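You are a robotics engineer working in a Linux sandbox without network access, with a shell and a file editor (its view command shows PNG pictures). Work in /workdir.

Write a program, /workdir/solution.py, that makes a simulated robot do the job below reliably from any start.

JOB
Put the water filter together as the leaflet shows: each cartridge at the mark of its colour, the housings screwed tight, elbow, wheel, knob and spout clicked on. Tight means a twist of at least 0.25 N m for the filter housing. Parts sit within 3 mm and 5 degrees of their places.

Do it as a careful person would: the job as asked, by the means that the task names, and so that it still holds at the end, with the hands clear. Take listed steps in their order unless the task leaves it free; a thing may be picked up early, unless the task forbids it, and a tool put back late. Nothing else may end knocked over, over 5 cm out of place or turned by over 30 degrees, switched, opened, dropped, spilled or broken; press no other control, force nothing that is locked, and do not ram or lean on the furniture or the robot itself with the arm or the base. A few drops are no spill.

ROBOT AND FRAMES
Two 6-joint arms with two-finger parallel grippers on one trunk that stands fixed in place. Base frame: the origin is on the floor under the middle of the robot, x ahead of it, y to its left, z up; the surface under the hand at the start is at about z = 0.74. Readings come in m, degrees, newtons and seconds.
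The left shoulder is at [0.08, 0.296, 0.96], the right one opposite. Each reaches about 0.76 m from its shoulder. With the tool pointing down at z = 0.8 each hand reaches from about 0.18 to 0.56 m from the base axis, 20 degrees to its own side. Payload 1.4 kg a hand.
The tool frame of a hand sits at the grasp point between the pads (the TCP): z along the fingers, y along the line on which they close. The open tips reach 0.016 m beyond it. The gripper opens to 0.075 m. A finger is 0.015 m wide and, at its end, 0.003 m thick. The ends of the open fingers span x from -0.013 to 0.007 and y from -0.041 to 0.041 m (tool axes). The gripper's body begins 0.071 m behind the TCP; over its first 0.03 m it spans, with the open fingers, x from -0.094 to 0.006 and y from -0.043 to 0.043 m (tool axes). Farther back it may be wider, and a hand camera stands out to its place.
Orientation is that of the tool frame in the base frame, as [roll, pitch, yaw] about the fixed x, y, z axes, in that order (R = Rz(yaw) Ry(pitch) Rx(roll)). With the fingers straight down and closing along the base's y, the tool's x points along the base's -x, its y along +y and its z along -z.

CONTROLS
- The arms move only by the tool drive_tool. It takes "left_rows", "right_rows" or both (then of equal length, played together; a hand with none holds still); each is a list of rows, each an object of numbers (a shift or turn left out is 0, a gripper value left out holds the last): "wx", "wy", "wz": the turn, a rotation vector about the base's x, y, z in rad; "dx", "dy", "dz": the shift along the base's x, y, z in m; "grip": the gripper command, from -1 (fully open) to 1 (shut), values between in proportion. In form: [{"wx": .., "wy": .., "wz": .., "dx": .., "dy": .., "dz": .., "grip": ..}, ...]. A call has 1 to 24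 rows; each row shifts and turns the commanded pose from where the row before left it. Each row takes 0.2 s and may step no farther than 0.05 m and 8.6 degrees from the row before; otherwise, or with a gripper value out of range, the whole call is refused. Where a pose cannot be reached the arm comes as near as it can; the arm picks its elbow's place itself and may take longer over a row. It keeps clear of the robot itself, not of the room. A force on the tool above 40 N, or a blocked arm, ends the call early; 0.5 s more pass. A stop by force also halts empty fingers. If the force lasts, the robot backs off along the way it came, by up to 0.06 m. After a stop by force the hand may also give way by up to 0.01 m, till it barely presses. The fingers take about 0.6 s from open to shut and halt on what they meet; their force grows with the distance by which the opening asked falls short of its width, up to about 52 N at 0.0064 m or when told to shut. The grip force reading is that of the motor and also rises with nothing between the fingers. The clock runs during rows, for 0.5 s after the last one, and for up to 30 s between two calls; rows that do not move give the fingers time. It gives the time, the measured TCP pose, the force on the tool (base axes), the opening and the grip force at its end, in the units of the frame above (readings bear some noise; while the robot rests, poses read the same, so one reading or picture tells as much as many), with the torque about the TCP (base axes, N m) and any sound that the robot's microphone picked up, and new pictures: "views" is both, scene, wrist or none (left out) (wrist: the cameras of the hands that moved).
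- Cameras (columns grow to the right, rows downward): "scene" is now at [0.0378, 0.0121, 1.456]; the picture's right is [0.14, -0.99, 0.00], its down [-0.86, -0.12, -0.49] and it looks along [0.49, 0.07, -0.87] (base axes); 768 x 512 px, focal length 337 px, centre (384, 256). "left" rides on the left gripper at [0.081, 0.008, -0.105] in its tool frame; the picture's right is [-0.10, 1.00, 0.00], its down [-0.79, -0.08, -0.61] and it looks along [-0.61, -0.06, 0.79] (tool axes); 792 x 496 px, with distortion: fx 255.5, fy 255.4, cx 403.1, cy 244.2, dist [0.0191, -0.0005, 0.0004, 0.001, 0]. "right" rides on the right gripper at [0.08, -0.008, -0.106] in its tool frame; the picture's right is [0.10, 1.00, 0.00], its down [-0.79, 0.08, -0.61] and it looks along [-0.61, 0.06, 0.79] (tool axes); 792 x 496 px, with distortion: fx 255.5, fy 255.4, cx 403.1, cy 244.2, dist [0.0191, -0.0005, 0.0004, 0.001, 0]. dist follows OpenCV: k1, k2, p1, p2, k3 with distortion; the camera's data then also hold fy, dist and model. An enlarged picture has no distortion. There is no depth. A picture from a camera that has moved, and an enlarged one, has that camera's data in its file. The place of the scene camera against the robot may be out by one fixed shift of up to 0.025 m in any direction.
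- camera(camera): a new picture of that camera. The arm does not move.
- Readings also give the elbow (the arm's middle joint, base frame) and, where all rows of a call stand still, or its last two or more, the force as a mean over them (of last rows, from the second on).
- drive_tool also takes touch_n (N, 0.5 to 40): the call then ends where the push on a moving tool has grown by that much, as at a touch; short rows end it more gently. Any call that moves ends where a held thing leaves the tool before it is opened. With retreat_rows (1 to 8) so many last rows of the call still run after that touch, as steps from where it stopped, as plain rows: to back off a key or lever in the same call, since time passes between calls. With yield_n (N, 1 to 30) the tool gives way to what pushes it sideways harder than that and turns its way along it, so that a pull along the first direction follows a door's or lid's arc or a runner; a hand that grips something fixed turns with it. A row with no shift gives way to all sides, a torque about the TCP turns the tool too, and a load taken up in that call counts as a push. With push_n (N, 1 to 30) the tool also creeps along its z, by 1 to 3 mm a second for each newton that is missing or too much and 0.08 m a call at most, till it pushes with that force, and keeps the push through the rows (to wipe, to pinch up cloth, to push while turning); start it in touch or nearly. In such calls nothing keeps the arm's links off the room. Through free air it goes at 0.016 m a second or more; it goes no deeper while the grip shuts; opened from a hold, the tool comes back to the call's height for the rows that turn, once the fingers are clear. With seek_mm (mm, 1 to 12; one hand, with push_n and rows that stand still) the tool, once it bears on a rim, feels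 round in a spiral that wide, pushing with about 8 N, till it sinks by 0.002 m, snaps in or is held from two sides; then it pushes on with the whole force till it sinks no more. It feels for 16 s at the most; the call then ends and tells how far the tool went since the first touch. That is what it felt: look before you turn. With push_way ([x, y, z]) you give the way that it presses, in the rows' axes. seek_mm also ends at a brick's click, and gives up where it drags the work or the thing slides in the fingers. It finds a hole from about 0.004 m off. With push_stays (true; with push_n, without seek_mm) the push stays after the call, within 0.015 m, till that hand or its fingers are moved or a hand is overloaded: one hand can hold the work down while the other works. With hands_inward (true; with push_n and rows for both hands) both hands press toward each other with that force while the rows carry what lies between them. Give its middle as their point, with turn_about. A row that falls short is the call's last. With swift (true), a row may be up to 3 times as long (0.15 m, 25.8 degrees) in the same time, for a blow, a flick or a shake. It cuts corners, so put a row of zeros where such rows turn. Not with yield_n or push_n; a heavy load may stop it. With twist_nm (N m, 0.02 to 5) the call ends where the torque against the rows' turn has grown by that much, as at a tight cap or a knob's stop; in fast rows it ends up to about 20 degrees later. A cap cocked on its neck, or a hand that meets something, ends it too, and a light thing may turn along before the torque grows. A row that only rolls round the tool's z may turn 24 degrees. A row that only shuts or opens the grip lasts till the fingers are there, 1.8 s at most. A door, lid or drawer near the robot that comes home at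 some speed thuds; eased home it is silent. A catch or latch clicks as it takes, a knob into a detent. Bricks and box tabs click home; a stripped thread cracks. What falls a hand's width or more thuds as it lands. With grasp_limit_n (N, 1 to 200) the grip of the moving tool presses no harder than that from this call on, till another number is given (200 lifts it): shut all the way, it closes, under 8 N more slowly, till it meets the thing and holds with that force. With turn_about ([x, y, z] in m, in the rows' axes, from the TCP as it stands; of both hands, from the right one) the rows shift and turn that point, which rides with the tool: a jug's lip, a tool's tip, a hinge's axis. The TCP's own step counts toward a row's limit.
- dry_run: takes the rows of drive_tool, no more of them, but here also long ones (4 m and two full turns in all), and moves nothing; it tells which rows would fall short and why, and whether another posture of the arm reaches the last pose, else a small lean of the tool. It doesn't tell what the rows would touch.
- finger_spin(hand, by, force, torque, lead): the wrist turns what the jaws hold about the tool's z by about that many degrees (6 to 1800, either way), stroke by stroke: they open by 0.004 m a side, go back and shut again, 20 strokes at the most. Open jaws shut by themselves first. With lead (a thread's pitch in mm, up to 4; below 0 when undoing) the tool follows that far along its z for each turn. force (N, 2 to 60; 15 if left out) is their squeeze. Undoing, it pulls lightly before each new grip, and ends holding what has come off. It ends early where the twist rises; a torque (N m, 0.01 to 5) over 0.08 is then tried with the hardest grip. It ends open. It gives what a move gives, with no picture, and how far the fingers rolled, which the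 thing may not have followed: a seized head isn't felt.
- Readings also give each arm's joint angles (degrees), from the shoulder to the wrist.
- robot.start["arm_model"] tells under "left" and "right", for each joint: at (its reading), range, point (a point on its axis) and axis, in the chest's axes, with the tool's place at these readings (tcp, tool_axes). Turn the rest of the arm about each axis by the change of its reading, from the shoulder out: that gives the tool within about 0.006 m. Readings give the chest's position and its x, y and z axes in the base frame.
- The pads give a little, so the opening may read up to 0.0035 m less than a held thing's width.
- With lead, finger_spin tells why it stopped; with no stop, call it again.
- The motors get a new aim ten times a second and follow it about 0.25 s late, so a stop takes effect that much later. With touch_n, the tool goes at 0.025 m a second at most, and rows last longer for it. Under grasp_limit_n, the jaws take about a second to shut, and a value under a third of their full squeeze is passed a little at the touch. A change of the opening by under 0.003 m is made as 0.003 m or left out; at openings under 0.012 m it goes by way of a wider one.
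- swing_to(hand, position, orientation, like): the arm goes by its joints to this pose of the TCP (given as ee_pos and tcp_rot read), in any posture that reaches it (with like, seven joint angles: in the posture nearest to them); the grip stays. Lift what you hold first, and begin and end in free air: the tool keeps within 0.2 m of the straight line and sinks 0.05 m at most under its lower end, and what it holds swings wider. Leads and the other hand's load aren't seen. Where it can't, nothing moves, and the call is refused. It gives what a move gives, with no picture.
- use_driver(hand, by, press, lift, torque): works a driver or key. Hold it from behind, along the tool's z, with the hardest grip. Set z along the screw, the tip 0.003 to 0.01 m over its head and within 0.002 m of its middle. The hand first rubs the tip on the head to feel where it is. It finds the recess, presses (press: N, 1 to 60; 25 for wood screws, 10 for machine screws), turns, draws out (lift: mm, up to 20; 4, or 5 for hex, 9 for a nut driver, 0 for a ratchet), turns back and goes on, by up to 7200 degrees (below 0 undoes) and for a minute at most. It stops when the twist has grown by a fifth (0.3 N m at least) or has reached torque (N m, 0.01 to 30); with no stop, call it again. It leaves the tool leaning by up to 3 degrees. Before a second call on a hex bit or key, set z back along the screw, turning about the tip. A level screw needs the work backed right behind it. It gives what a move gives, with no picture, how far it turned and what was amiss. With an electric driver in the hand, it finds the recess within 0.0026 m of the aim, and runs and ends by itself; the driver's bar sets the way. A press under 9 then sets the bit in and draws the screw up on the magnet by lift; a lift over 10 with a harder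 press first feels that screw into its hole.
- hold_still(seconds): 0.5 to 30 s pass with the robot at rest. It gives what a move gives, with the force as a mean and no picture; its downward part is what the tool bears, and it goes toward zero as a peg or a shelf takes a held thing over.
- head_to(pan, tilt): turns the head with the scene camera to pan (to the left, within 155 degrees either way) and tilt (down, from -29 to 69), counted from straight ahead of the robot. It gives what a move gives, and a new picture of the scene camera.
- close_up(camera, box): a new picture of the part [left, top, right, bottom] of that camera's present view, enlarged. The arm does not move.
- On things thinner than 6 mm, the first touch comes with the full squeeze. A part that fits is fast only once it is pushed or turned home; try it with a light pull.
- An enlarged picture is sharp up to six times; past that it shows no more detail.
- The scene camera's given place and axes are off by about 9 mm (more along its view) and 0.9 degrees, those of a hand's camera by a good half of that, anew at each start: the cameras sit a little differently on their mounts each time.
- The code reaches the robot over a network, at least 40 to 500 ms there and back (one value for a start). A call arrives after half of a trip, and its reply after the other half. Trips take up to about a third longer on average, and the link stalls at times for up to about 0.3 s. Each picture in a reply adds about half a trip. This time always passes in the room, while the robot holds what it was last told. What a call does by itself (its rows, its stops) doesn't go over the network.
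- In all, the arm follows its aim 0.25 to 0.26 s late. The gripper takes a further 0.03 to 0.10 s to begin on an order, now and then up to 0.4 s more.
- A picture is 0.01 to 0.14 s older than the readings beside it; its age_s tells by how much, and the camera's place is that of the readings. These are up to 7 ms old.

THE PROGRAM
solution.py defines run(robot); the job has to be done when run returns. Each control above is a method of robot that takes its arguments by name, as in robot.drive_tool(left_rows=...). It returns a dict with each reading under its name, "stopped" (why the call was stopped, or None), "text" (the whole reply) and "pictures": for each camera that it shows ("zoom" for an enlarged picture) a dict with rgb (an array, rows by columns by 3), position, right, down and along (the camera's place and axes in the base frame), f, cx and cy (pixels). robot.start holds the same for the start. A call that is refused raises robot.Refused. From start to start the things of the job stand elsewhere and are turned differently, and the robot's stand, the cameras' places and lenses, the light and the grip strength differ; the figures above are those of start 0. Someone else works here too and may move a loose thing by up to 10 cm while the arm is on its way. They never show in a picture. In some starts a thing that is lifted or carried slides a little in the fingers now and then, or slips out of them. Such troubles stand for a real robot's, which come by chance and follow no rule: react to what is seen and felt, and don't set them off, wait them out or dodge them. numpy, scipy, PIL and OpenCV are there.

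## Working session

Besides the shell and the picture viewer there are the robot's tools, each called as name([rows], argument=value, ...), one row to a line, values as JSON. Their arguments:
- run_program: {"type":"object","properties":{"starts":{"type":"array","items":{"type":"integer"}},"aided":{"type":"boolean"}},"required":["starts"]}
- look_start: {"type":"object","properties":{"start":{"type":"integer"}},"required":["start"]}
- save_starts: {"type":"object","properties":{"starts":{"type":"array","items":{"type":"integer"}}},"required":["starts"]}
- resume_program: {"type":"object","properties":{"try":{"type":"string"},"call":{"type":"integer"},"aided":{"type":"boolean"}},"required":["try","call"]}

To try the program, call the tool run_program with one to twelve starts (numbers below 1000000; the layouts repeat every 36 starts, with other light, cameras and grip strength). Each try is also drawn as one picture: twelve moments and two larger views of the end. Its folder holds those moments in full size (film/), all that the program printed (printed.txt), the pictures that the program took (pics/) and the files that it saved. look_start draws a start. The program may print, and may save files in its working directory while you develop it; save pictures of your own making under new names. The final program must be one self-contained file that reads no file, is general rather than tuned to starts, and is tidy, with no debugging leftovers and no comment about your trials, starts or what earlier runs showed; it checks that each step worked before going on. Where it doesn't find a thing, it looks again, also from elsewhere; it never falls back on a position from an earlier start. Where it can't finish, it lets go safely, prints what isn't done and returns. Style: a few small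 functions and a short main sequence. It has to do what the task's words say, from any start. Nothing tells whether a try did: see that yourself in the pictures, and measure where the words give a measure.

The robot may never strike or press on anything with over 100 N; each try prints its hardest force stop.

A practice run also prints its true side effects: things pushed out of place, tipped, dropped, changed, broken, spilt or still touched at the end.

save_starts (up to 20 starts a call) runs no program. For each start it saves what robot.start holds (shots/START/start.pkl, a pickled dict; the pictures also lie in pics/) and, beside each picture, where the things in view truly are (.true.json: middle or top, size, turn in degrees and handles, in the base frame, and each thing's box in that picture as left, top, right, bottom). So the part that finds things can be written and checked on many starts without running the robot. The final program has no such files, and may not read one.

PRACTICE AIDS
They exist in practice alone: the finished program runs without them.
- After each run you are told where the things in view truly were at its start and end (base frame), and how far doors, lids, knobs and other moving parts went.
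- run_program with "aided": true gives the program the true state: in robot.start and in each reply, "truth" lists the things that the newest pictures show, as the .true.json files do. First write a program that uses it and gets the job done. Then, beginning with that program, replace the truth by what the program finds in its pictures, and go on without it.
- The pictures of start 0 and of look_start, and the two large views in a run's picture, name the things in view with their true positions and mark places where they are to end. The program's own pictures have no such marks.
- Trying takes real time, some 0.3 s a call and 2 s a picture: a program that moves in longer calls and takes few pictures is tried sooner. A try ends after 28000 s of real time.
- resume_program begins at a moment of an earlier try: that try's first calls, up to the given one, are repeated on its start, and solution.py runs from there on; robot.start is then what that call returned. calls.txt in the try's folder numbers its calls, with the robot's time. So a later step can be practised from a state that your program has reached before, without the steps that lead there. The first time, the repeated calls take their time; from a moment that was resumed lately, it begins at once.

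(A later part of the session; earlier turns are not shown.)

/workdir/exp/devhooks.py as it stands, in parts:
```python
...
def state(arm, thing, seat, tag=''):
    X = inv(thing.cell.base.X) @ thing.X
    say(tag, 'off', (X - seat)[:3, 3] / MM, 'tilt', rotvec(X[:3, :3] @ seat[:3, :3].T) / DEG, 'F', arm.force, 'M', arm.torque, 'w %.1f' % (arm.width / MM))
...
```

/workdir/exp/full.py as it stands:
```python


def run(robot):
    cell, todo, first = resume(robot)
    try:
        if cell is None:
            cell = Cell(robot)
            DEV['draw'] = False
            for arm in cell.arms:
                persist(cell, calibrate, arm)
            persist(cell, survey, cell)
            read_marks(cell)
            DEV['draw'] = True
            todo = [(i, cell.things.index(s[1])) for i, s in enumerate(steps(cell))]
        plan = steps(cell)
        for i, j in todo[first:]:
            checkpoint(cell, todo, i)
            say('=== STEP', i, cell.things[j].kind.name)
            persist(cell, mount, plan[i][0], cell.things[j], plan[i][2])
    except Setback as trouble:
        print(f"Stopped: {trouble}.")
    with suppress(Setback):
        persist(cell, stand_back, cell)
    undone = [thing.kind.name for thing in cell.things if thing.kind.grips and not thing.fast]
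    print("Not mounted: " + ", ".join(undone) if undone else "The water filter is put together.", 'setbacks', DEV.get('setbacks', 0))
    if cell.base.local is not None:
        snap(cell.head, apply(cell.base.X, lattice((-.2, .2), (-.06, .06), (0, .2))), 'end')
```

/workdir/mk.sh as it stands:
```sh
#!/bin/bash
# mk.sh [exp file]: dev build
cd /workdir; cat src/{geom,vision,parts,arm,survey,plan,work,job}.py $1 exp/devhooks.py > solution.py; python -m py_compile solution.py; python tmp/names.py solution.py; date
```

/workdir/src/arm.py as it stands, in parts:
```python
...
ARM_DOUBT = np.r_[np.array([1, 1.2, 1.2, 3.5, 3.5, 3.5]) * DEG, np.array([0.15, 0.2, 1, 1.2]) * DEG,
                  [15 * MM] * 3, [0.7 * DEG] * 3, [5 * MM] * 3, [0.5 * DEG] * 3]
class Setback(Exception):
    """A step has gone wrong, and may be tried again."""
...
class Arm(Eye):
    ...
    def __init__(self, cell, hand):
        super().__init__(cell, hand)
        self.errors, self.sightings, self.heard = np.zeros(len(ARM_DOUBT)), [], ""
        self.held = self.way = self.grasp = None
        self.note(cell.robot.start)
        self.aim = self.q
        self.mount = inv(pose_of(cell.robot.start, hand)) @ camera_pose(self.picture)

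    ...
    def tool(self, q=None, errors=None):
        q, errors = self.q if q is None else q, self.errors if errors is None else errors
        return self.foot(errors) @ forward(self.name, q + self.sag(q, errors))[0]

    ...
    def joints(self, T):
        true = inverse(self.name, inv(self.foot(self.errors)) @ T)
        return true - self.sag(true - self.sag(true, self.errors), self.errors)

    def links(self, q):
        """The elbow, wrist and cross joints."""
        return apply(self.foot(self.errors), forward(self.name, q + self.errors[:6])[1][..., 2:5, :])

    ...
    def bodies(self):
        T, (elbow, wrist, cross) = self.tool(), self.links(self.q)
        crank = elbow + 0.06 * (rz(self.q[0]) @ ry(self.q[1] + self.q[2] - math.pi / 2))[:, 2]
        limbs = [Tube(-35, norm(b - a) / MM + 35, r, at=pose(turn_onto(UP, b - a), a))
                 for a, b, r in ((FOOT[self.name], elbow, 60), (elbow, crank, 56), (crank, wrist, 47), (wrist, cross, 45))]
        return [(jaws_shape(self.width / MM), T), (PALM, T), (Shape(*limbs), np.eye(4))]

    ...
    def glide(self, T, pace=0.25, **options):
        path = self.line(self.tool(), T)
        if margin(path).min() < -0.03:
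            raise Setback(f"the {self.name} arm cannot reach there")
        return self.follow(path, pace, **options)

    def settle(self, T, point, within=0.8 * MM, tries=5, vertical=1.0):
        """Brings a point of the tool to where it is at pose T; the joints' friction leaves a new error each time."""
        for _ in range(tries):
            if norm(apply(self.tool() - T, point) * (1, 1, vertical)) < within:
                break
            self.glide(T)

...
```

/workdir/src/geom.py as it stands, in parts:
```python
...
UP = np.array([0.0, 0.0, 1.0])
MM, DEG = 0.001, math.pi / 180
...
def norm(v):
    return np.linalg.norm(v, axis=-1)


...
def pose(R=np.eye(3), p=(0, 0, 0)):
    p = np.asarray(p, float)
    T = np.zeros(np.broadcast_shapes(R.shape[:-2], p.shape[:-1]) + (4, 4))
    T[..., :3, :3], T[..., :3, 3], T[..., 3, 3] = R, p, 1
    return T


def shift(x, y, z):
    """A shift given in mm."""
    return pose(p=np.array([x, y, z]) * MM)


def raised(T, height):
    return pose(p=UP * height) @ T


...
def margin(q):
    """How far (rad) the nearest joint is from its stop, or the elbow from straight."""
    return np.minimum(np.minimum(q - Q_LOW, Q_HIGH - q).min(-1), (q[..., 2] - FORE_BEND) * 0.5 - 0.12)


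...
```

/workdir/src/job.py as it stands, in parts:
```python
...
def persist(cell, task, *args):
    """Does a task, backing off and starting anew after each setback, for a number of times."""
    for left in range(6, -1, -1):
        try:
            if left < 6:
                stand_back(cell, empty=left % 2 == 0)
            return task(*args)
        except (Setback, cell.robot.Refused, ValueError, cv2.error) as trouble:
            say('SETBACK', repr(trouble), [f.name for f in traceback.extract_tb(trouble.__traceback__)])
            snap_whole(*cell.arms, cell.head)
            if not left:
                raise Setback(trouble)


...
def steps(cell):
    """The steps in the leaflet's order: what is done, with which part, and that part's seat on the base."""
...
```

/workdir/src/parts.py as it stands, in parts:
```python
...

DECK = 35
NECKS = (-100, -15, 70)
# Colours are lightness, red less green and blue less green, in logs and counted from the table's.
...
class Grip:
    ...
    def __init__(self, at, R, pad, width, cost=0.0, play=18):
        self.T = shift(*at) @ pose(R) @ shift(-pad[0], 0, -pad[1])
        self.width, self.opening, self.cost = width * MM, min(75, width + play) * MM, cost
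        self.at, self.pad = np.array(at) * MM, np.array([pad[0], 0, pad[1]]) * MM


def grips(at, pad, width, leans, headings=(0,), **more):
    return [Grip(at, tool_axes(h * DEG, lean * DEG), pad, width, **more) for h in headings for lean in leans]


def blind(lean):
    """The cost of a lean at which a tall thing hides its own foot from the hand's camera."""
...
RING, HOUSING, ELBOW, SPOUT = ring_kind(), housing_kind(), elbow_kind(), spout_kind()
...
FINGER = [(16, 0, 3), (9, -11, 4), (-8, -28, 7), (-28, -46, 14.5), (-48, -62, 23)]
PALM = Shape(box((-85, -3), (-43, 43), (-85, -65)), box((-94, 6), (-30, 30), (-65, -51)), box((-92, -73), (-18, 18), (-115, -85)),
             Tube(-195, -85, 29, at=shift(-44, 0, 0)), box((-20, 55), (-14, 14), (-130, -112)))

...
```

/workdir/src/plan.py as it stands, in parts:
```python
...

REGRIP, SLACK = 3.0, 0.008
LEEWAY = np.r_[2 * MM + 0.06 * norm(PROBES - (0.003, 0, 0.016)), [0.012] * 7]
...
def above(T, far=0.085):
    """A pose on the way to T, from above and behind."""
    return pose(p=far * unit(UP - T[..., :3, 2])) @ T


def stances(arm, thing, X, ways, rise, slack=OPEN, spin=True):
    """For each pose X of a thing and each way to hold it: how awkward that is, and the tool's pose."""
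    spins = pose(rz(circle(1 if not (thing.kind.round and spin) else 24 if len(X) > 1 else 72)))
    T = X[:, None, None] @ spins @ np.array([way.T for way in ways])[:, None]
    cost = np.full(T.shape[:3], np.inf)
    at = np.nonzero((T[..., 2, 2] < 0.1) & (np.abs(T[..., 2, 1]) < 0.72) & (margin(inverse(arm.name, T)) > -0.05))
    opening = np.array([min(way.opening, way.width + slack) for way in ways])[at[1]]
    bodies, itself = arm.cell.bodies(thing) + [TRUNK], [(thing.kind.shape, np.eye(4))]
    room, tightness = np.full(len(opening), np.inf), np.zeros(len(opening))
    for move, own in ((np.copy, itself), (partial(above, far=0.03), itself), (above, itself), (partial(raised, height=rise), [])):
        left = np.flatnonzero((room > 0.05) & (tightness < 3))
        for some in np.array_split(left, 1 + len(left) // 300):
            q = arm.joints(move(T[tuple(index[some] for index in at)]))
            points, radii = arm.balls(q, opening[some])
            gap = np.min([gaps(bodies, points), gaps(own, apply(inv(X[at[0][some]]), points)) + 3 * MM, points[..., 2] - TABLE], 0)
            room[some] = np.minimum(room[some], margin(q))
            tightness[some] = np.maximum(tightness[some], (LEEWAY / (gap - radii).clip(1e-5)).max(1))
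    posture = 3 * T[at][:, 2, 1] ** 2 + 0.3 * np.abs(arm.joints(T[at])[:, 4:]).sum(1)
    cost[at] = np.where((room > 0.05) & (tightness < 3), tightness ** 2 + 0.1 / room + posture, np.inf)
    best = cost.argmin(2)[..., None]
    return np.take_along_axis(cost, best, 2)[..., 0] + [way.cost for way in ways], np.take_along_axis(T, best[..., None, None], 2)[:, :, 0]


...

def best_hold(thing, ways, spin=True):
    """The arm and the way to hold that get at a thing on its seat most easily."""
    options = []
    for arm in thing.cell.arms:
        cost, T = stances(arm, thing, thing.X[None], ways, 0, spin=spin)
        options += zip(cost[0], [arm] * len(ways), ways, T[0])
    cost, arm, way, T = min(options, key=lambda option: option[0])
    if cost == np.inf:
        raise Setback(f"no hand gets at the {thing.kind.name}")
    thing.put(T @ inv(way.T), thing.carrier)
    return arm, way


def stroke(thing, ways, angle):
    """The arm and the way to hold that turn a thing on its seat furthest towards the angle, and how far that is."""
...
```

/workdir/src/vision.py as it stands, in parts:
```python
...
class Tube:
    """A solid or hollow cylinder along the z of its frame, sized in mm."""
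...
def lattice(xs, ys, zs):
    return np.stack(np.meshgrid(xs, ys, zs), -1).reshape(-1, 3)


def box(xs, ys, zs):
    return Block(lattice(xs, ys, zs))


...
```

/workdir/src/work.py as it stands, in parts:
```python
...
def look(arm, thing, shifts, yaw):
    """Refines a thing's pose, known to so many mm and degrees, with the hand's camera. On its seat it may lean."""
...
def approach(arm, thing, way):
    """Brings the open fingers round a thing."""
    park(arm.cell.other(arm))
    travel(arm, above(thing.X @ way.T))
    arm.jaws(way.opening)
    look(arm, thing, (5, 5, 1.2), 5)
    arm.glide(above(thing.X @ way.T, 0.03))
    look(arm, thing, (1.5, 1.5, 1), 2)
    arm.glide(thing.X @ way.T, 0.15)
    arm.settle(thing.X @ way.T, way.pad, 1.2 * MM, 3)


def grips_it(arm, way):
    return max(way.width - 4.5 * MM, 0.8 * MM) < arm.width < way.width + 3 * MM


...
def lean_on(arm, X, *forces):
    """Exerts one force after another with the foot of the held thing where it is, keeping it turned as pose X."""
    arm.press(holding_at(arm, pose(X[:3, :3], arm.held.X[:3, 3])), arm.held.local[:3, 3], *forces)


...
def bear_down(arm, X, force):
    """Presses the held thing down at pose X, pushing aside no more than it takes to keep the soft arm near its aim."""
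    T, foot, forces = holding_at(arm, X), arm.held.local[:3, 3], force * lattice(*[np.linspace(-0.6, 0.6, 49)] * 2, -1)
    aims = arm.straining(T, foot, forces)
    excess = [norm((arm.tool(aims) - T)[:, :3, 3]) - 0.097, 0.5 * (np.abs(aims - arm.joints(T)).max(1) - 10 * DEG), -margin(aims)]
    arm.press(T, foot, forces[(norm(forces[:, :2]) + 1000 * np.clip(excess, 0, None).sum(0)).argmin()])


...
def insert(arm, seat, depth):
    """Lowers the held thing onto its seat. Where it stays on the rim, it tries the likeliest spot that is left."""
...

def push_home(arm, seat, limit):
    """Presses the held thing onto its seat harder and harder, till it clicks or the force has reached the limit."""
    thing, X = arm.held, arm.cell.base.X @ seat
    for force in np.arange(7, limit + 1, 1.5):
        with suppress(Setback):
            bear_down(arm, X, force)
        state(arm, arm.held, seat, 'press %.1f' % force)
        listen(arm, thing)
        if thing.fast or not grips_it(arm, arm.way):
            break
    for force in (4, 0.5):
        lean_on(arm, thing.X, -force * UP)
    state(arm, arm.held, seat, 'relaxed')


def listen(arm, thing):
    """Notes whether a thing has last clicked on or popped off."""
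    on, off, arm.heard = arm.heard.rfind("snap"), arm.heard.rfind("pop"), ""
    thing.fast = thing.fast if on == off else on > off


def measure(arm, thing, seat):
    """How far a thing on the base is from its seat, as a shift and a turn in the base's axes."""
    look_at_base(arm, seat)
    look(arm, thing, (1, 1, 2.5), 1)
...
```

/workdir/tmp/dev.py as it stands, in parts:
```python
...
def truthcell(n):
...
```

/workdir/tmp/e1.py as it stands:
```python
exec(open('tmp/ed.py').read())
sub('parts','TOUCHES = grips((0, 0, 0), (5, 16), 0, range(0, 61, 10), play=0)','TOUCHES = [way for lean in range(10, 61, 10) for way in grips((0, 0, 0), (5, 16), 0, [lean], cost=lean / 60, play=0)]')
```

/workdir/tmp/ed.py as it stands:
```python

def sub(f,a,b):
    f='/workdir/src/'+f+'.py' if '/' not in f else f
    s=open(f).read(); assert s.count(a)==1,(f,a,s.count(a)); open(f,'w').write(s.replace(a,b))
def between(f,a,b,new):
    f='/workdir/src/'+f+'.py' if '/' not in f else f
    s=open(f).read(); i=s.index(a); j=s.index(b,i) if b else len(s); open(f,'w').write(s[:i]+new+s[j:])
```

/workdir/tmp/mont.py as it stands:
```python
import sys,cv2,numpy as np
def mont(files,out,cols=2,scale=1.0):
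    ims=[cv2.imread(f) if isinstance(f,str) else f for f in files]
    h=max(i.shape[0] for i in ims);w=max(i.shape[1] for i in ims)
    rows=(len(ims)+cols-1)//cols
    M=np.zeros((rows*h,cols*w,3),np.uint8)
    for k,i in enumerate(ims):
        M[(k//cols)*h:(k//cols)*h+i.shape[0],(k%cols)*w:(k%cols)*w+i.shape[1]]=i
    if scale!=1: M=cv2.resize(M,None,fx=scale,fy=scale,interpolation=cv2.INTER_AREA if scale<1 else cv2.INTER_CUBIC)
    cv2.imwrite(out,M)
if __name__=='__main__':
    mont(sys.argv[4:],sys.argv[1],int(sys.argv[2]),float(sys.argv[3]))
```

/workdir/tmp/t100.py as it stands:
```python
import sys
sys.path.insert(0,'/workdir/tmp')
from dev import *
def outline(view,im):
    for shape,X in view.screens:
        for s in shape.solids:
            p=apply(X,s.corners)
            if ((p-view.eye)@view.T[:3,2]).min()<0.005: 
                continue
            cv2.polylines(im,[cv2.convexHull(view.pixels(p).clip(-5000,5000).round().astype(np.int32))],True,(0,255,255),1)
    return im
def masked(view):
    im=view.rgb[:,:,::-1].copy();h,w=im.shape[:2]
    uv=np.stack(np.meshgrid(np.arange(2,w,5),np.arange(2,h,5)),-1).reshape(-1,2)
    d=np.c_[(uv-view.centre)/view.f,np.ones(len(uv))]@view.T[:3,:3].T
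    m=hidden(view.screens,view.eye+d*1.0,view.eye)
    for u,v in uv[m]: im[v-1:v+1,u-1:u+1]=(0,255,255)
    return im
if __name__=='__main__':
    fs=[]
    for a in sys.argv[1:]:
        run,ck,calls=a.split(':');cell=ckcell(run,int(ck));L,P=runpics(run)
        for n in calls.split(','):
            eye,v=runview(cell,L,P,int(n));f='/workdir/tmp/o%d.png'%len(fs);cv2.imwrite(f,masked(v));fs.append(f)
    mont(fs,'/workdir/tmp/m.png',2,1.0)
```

```bash
cd /workdir && python - <<'E'
exec(open('tmp/ed.py').read())
sub('parts','box((-94, 6), (-30, 30), (-65, -51)), box((-92, -73), (-18, 18), (-115, -85)),\n             Tube(-195, -85, 29, at=shift(-44, 0, 0)), box((-20, 55), (-14, 14), (-130, -112)))',
 'box((-94, 6), (-30, 30), (-65, -62)), box((-92, -73), (-18, 18), (-115, -85)),\n             Tube(-195, -85, 29, at=shift(-44, 0, 0)), box((-20, 55), (-14, 14), (-130, -112)))')
sub('arm','(crank, wrist, 47), (wrist, cross, 45))]','(crank, wrist, 45), (wrist, cross, 52))]')
sub('arm','''        if margin(path).min() < -0.03:
''','''        if margin(path).min() < min(0, margin(path[0])) - 0.03:
''')
sub('arm','''        self.errors, self.sightings, self.heard = np.zeros(len(ARM_DOUBT)), [], ""
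''','''        self.errors, self.sightings, self.mishaps, self.heard = np.zeros(len(ARM_DOUBT)), [], [], ""
''')
sub('arm','''    def links(self, q):
''','''    def within_reach(self, T, point):
        """Pose T, turned about a point of the tool by the few degrees that it may take to reach it."""
        turns = lattice(*[np.radians(range(-6, 7, 2))] * 3)
        poses = T @ pose(p=point) @ pose(Rotation.from_rotvec(turns).as_matrix()) @ pose(p=-point)
        return poses[(norm(turns) + (margin(self.joints(poses)) < -0.01)).argmin()]

    def links(self, q):
''')
sub('work','''    arm.glide(above(thing.X @ way.T, 0.03))
    look(arm, thing, (1.5, 1.5, 1), 2)
    arm.glide(thing.X @ way.T, 0.15)
    arm.settle(thing.X @ way.T, way.pad, 1.2 * MM, 3)
''','''    arm.glide(arm.within_reach(above(thing.X @ way.T, 0.03), way.pad))
    look(arm, thing, (1.5, 1.5, 1), 2)
    T = arm.within_reach(thing.X @ way.T, way.pad)
    arm.glide(T, 0.15)
    arm.settle(T, way.pad, 1.2 * MM, 3)
''')
between('work','def push_home(','def listen(','''def push_home(arm, seat, limit):
    """Presses the held thing onto its seat harder and harder, till it clicks or the force has reached the limit.

    If it pops off again as the hand eases, it is pressed on anew, and the hand eases less.
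    """
    thing, X = arm.held, arm.cell.base.X @ seat
    for left_over in (0.5, 1.5, 2.5):
        for force in np.arange(7, limit + 1, 1.5):
            with suppress(Setback):
                bear_down(arm, X, force)
            state(arm, arm.held, seat, 'press %.1f' % force)
            listen(arm, thing)
            if thing.fast or not grips_it(arm, arm.way):
                break
        for force in (4, left_over):
            lean_on(arm, thing.X, -force * UP)
        state(arm, arm.held, seat, 'relaxed')
        clicked = thing.fast
        listen(arm, thing)
        if thing.fast or not clicked:
            break


''')
sub('parts','''        self.at, self.pad = np.array(at) * MM, np.array([pad[0], 0, pad[1]]) * MM
''','''        self.at, self.pad = np.array(at) * MM, np.array([pad[0], 0, pad[1]]) * MM

    def narrowed(self):
        """The same way to hold, for a tight spot."""
        way = copy.copy(self)
        way.opening, way.cost = min(self.opening, self.width + SLACK), self.cost + 2
        return way
''')
sub('parts','DECK = 35\n','DECK, SLACK = 35, 8 * MM\n')
sub('plan','REGRIP, SLACK = 3.0, 0.008','REGRIP = 3.0')
sub('plan','''    options = []
    for arm in thing.cell.arms:
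        cost, T = stances(arm, thing, thing.X[None], ways, 0, spin=spin)
''','''    ways, options = ways + [way.narrowed() for way in ways], []
    for arm in thing.cell.arms:
        cost, T = stances(arm, thing, thing.X[None], ways, 0)
''')
sub('plan','def best_hold(thing, ways, spin=True):','def best_hold(thing, ways):')
sub('plan','''    cost[at] = np.where((room > 0.05) & (tightness < 3), tightness ** 2 + 0.1 / room + posture, np.inf)
''','''    repeat = sum(np.exp(4 * ((T[at] * failed)[:, :3, :3].sum((1, 2)) - 3)) for failed in arm.mishaps)
    cost[at] = np.where((room > 0.05) & (tightness < 3), tightness ** 2 + 0.1 / room + posture + repeat, np.inf)
''')
sub('plan','''    """For each pose X of a thing and each way to hold it: how awkward that is, and the tool's pose."""
''','''    """For each pose X of a thing and each way to hold it: how awkward that is, and the tool's pose.

    What counts is the room round the hand, the joints' distance from their stops, and the likeness to recent mishaps.
    """
''')
sub('job','''    for left in range(6, -1, -1):
        try:''','''    for arm in cell.arms:
        arm.mishaps = []
    for left in range(6, -1, -1):
        try:''')
sub('job','''            if not left:
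                raise Setback(trouble)
''','''            for arm in cell.arms:
                arm.mishaps.append(arm.tool())
            if not left:
                raise Setback(trouble)
''')
E
grep -n "spin=" src/*.py; ./mk.sh exp/full.py; python tmp/t100.py 036_start343:6:431,432,437,439
```

```text
src/plan.py:93:def stances(arm, thing, X, ways, rise, slack=OPEN, spin=True):
src/plan.py:217:        cost = np.maximum.accumulate(stances(arm, thing, thing.X @ pose(rz(angles)), ways, 0, spin=False)[0])
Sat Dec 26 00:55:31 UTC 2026
```

View /workdir/tmp/m.png

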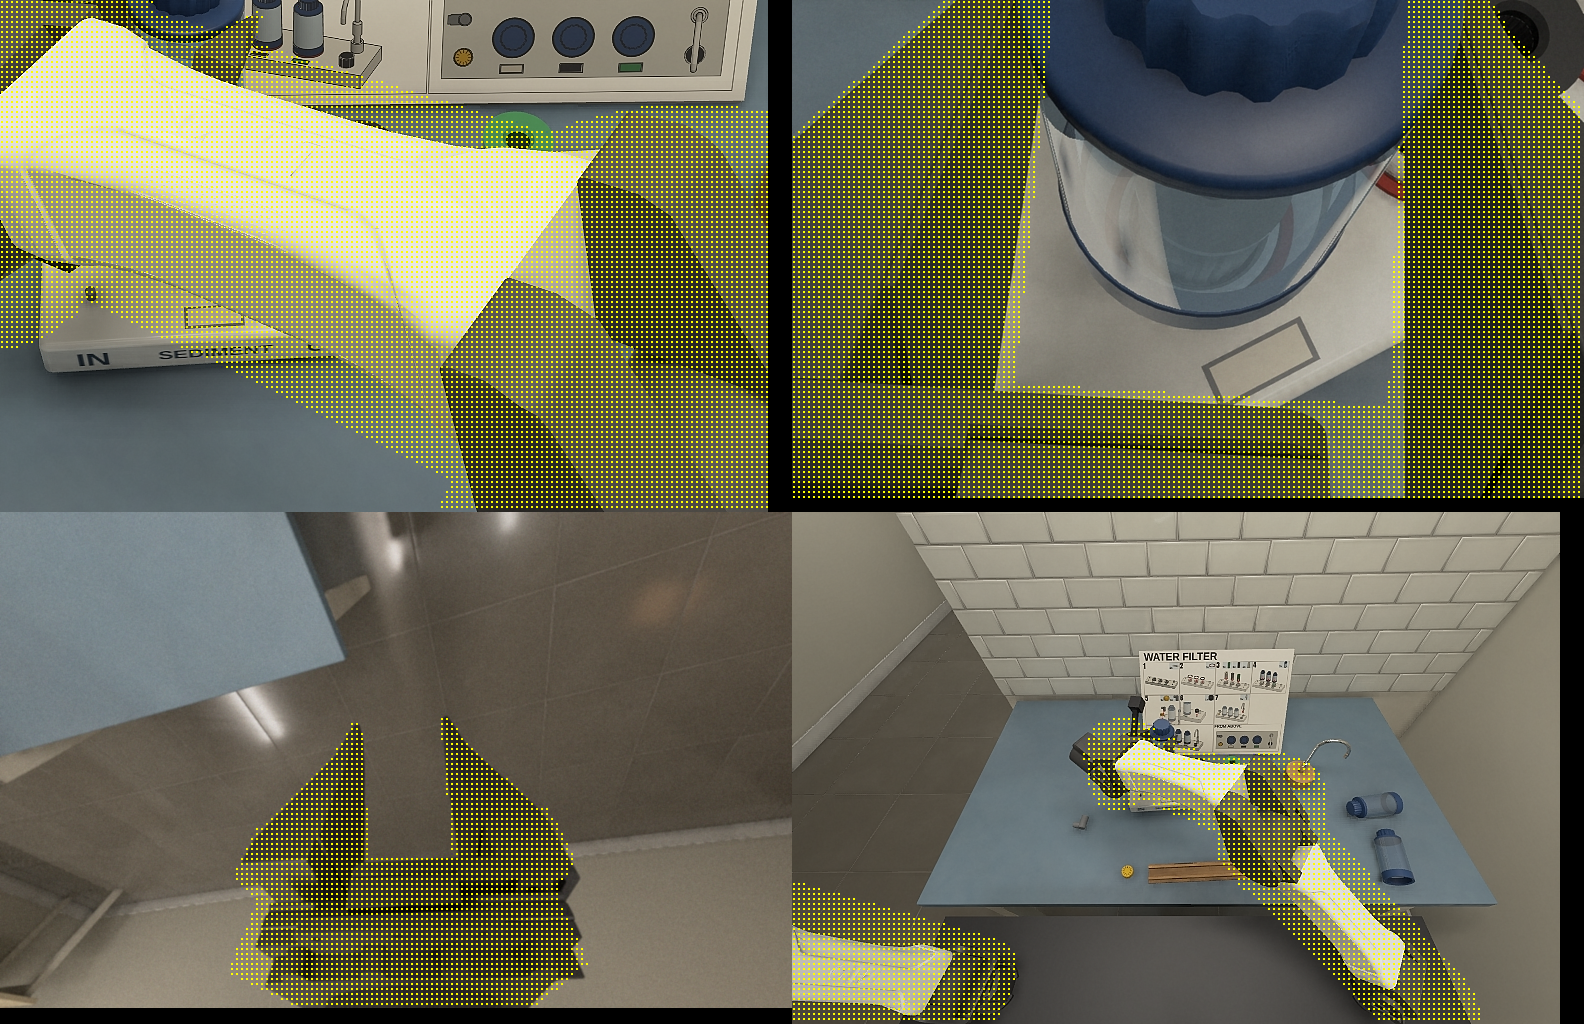

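```bash
cd /workdir && cat > tmp/t102.py <<'E'
import sys
sys.path.insert(0,'/workdir/tmp')
from dev import *
for n in range(36):
    cell=truthcell(n);out=[]
    for f,thing,seat in steps(cell):
        thing.local,thing.carrier=(raised(seat,0.004) if thing.kind is HOUSING else seat),cell.base
        if thing.kind in (RING,HOUSING): continue
        try:
            if thing.kind is SPOUT:
                arm,way,a=stroke(thing,SPOUT.grips,5*DEG)
            else: arm,way=best_hold(thing,thing.kind.grips)
            out.append('%s%s %s'%(thing.kind.name[:2],'*' if way not in thing.kind.grips else '',arm.name[0]))
        except Setback as e: out.append(thing.kind.name.upper()+' NONE')
    print(n,out,flush=True)
E
time python tmp/t102.py
```

```text
0 ['gr l', 'bl l', 'wh l', 'el* l', 'wh l', 'kn r', 'sp r']
1 ['wh l', 'bl l', 'gr l', 'el r', 'wh* r', 'kn l', 'sp l']
2 ['gr l', 'bl l', 'wh l', 'el l', 'wh l', 'kn r', 'sp r']
3 ['gr r', 'bl l', 'wh l', 'el l', 'wh l', 'kn r', 'sp r']
4 ['gr l', 'bl l', 'wh l', 'el l', 'wh l', 'kn r', 'sp r']
5 ['gr r', 'bl r', 'wh l', 'el l', 'wh l', 'kn r', 'sp r']
6 ['wh r', 'bl l', 'gr l', 'el r', 'wh r', 'kn l', 'sp l']
7 ['wh r', 'bl l', 'gr l', 'el r', 'wh r', 'kn l', 'sp l']
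8 ['gr l', 'bl l', 'wh l', 'el l', 'wh l', 'kn r', 'sp r']
9 ['wh l', 'bl l', 'gr l', 'el l', 'wh r', 'kn l', 'sp l']
10 ['gr l', 'bl l', 'wh l', 'el* l', 'wh l', 'kn r', 'sp r']
11 ['gr l', 'bl l', 'wh l', 'el* l', 'wh l', 'kn r', 'sp r']
12 ['gr r', 'bl l', 'wh l', 'el* l', 'wh l', 'kn r', 'sp r']
13 ['gr l', 'bl l', 'wh l', 'el* l', 'wh l', 'kn r', 'sp r']
14 ['gr r', 'bl l', 'wh l', 'el* l', 'wh l', 'kn r', 'sp r']
15 ['gr l', 'bl l', 'wh l', 'el l', 'wh l', 'kn r', 'sp r']
16 ['gr r', 'bl l', 'wh l', 'el l', 'wh l', 'kn r', 'sp r']
17 ['gr r', 'bl l', 'wh l', 'el* l', 'wh l', 'kn r', 'sp r']
18 ['gr l', 'bl l', 'wh l', 'el* l', 'wh l', 'kn r', 'sp r']
19 ['gr r', 'bl l', 'wh l', 'el l', 'wh l', 'kn r', 'sp r']
20 ['gr l', 'bl l', 'wh l', 'el l', 'wh l', 'kn r', 'sp r']
21 ['gr l', 'bl l', 'wh l', 'el* l', 'wh l', 'kn r', 'sp r']
22 ['gr r', 'bl l', 'wh l', 'el l', 'wh l', 'kn r', 'sp r']
23 ['gr r', 'bl l', 'wh l', 'el l', 'wh l', 'kn r', 'sp r']
24 ['gr l', 'bl l', 'wh l', 'el l', 'wh l', 'kn r', 'sp r']
25 ['gr l', 'bl l', 'wh l', 'el l', 'wh l', 'kn r', 'sp r']
26 ['gr l', 'bl l', 'wh l', 'el* l', 'wh l', 'kn r', 'sp r']
27 ['wh l', 'bl l', 'gr l', 'el r', 'wh r', 'kn l', 'sp l']
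28 ['gr l', 'bl l', 'wh l', 'el* l', 'wh l', 'kn r', 'sp r']
29 ['wh r', 'bl l', 'gr l', 'el l', 'wh r', 'kn l', 'sp l']
30 ['gr l', 'bl l', 'wh l', 'el l', 'wh l', 'kn r', 'sp r']
31 ['gr l', 'bl l', 'wh l', 'el* l', 'wh l', 'kn r', 'sp r']
32 ['wh r', 'bl l', 'gr l', 'el r', 'wh r', 'kn l', 'sp l']
33 ['wh r', 'bl l', 'gr l', 'el r', 'wh r', 'kn l', 'sp l']
34 ['gr l', 'bl l', 'wh l', 'el l', 'wh l', 'kn r', 'sp r']
35 ['gr r', 'bl l', 'wh l', 'el l', 'wh l', 'kn r', 'sp r']
real	3m24.024s
user	5m41.198s
sys	0m2.339s
```

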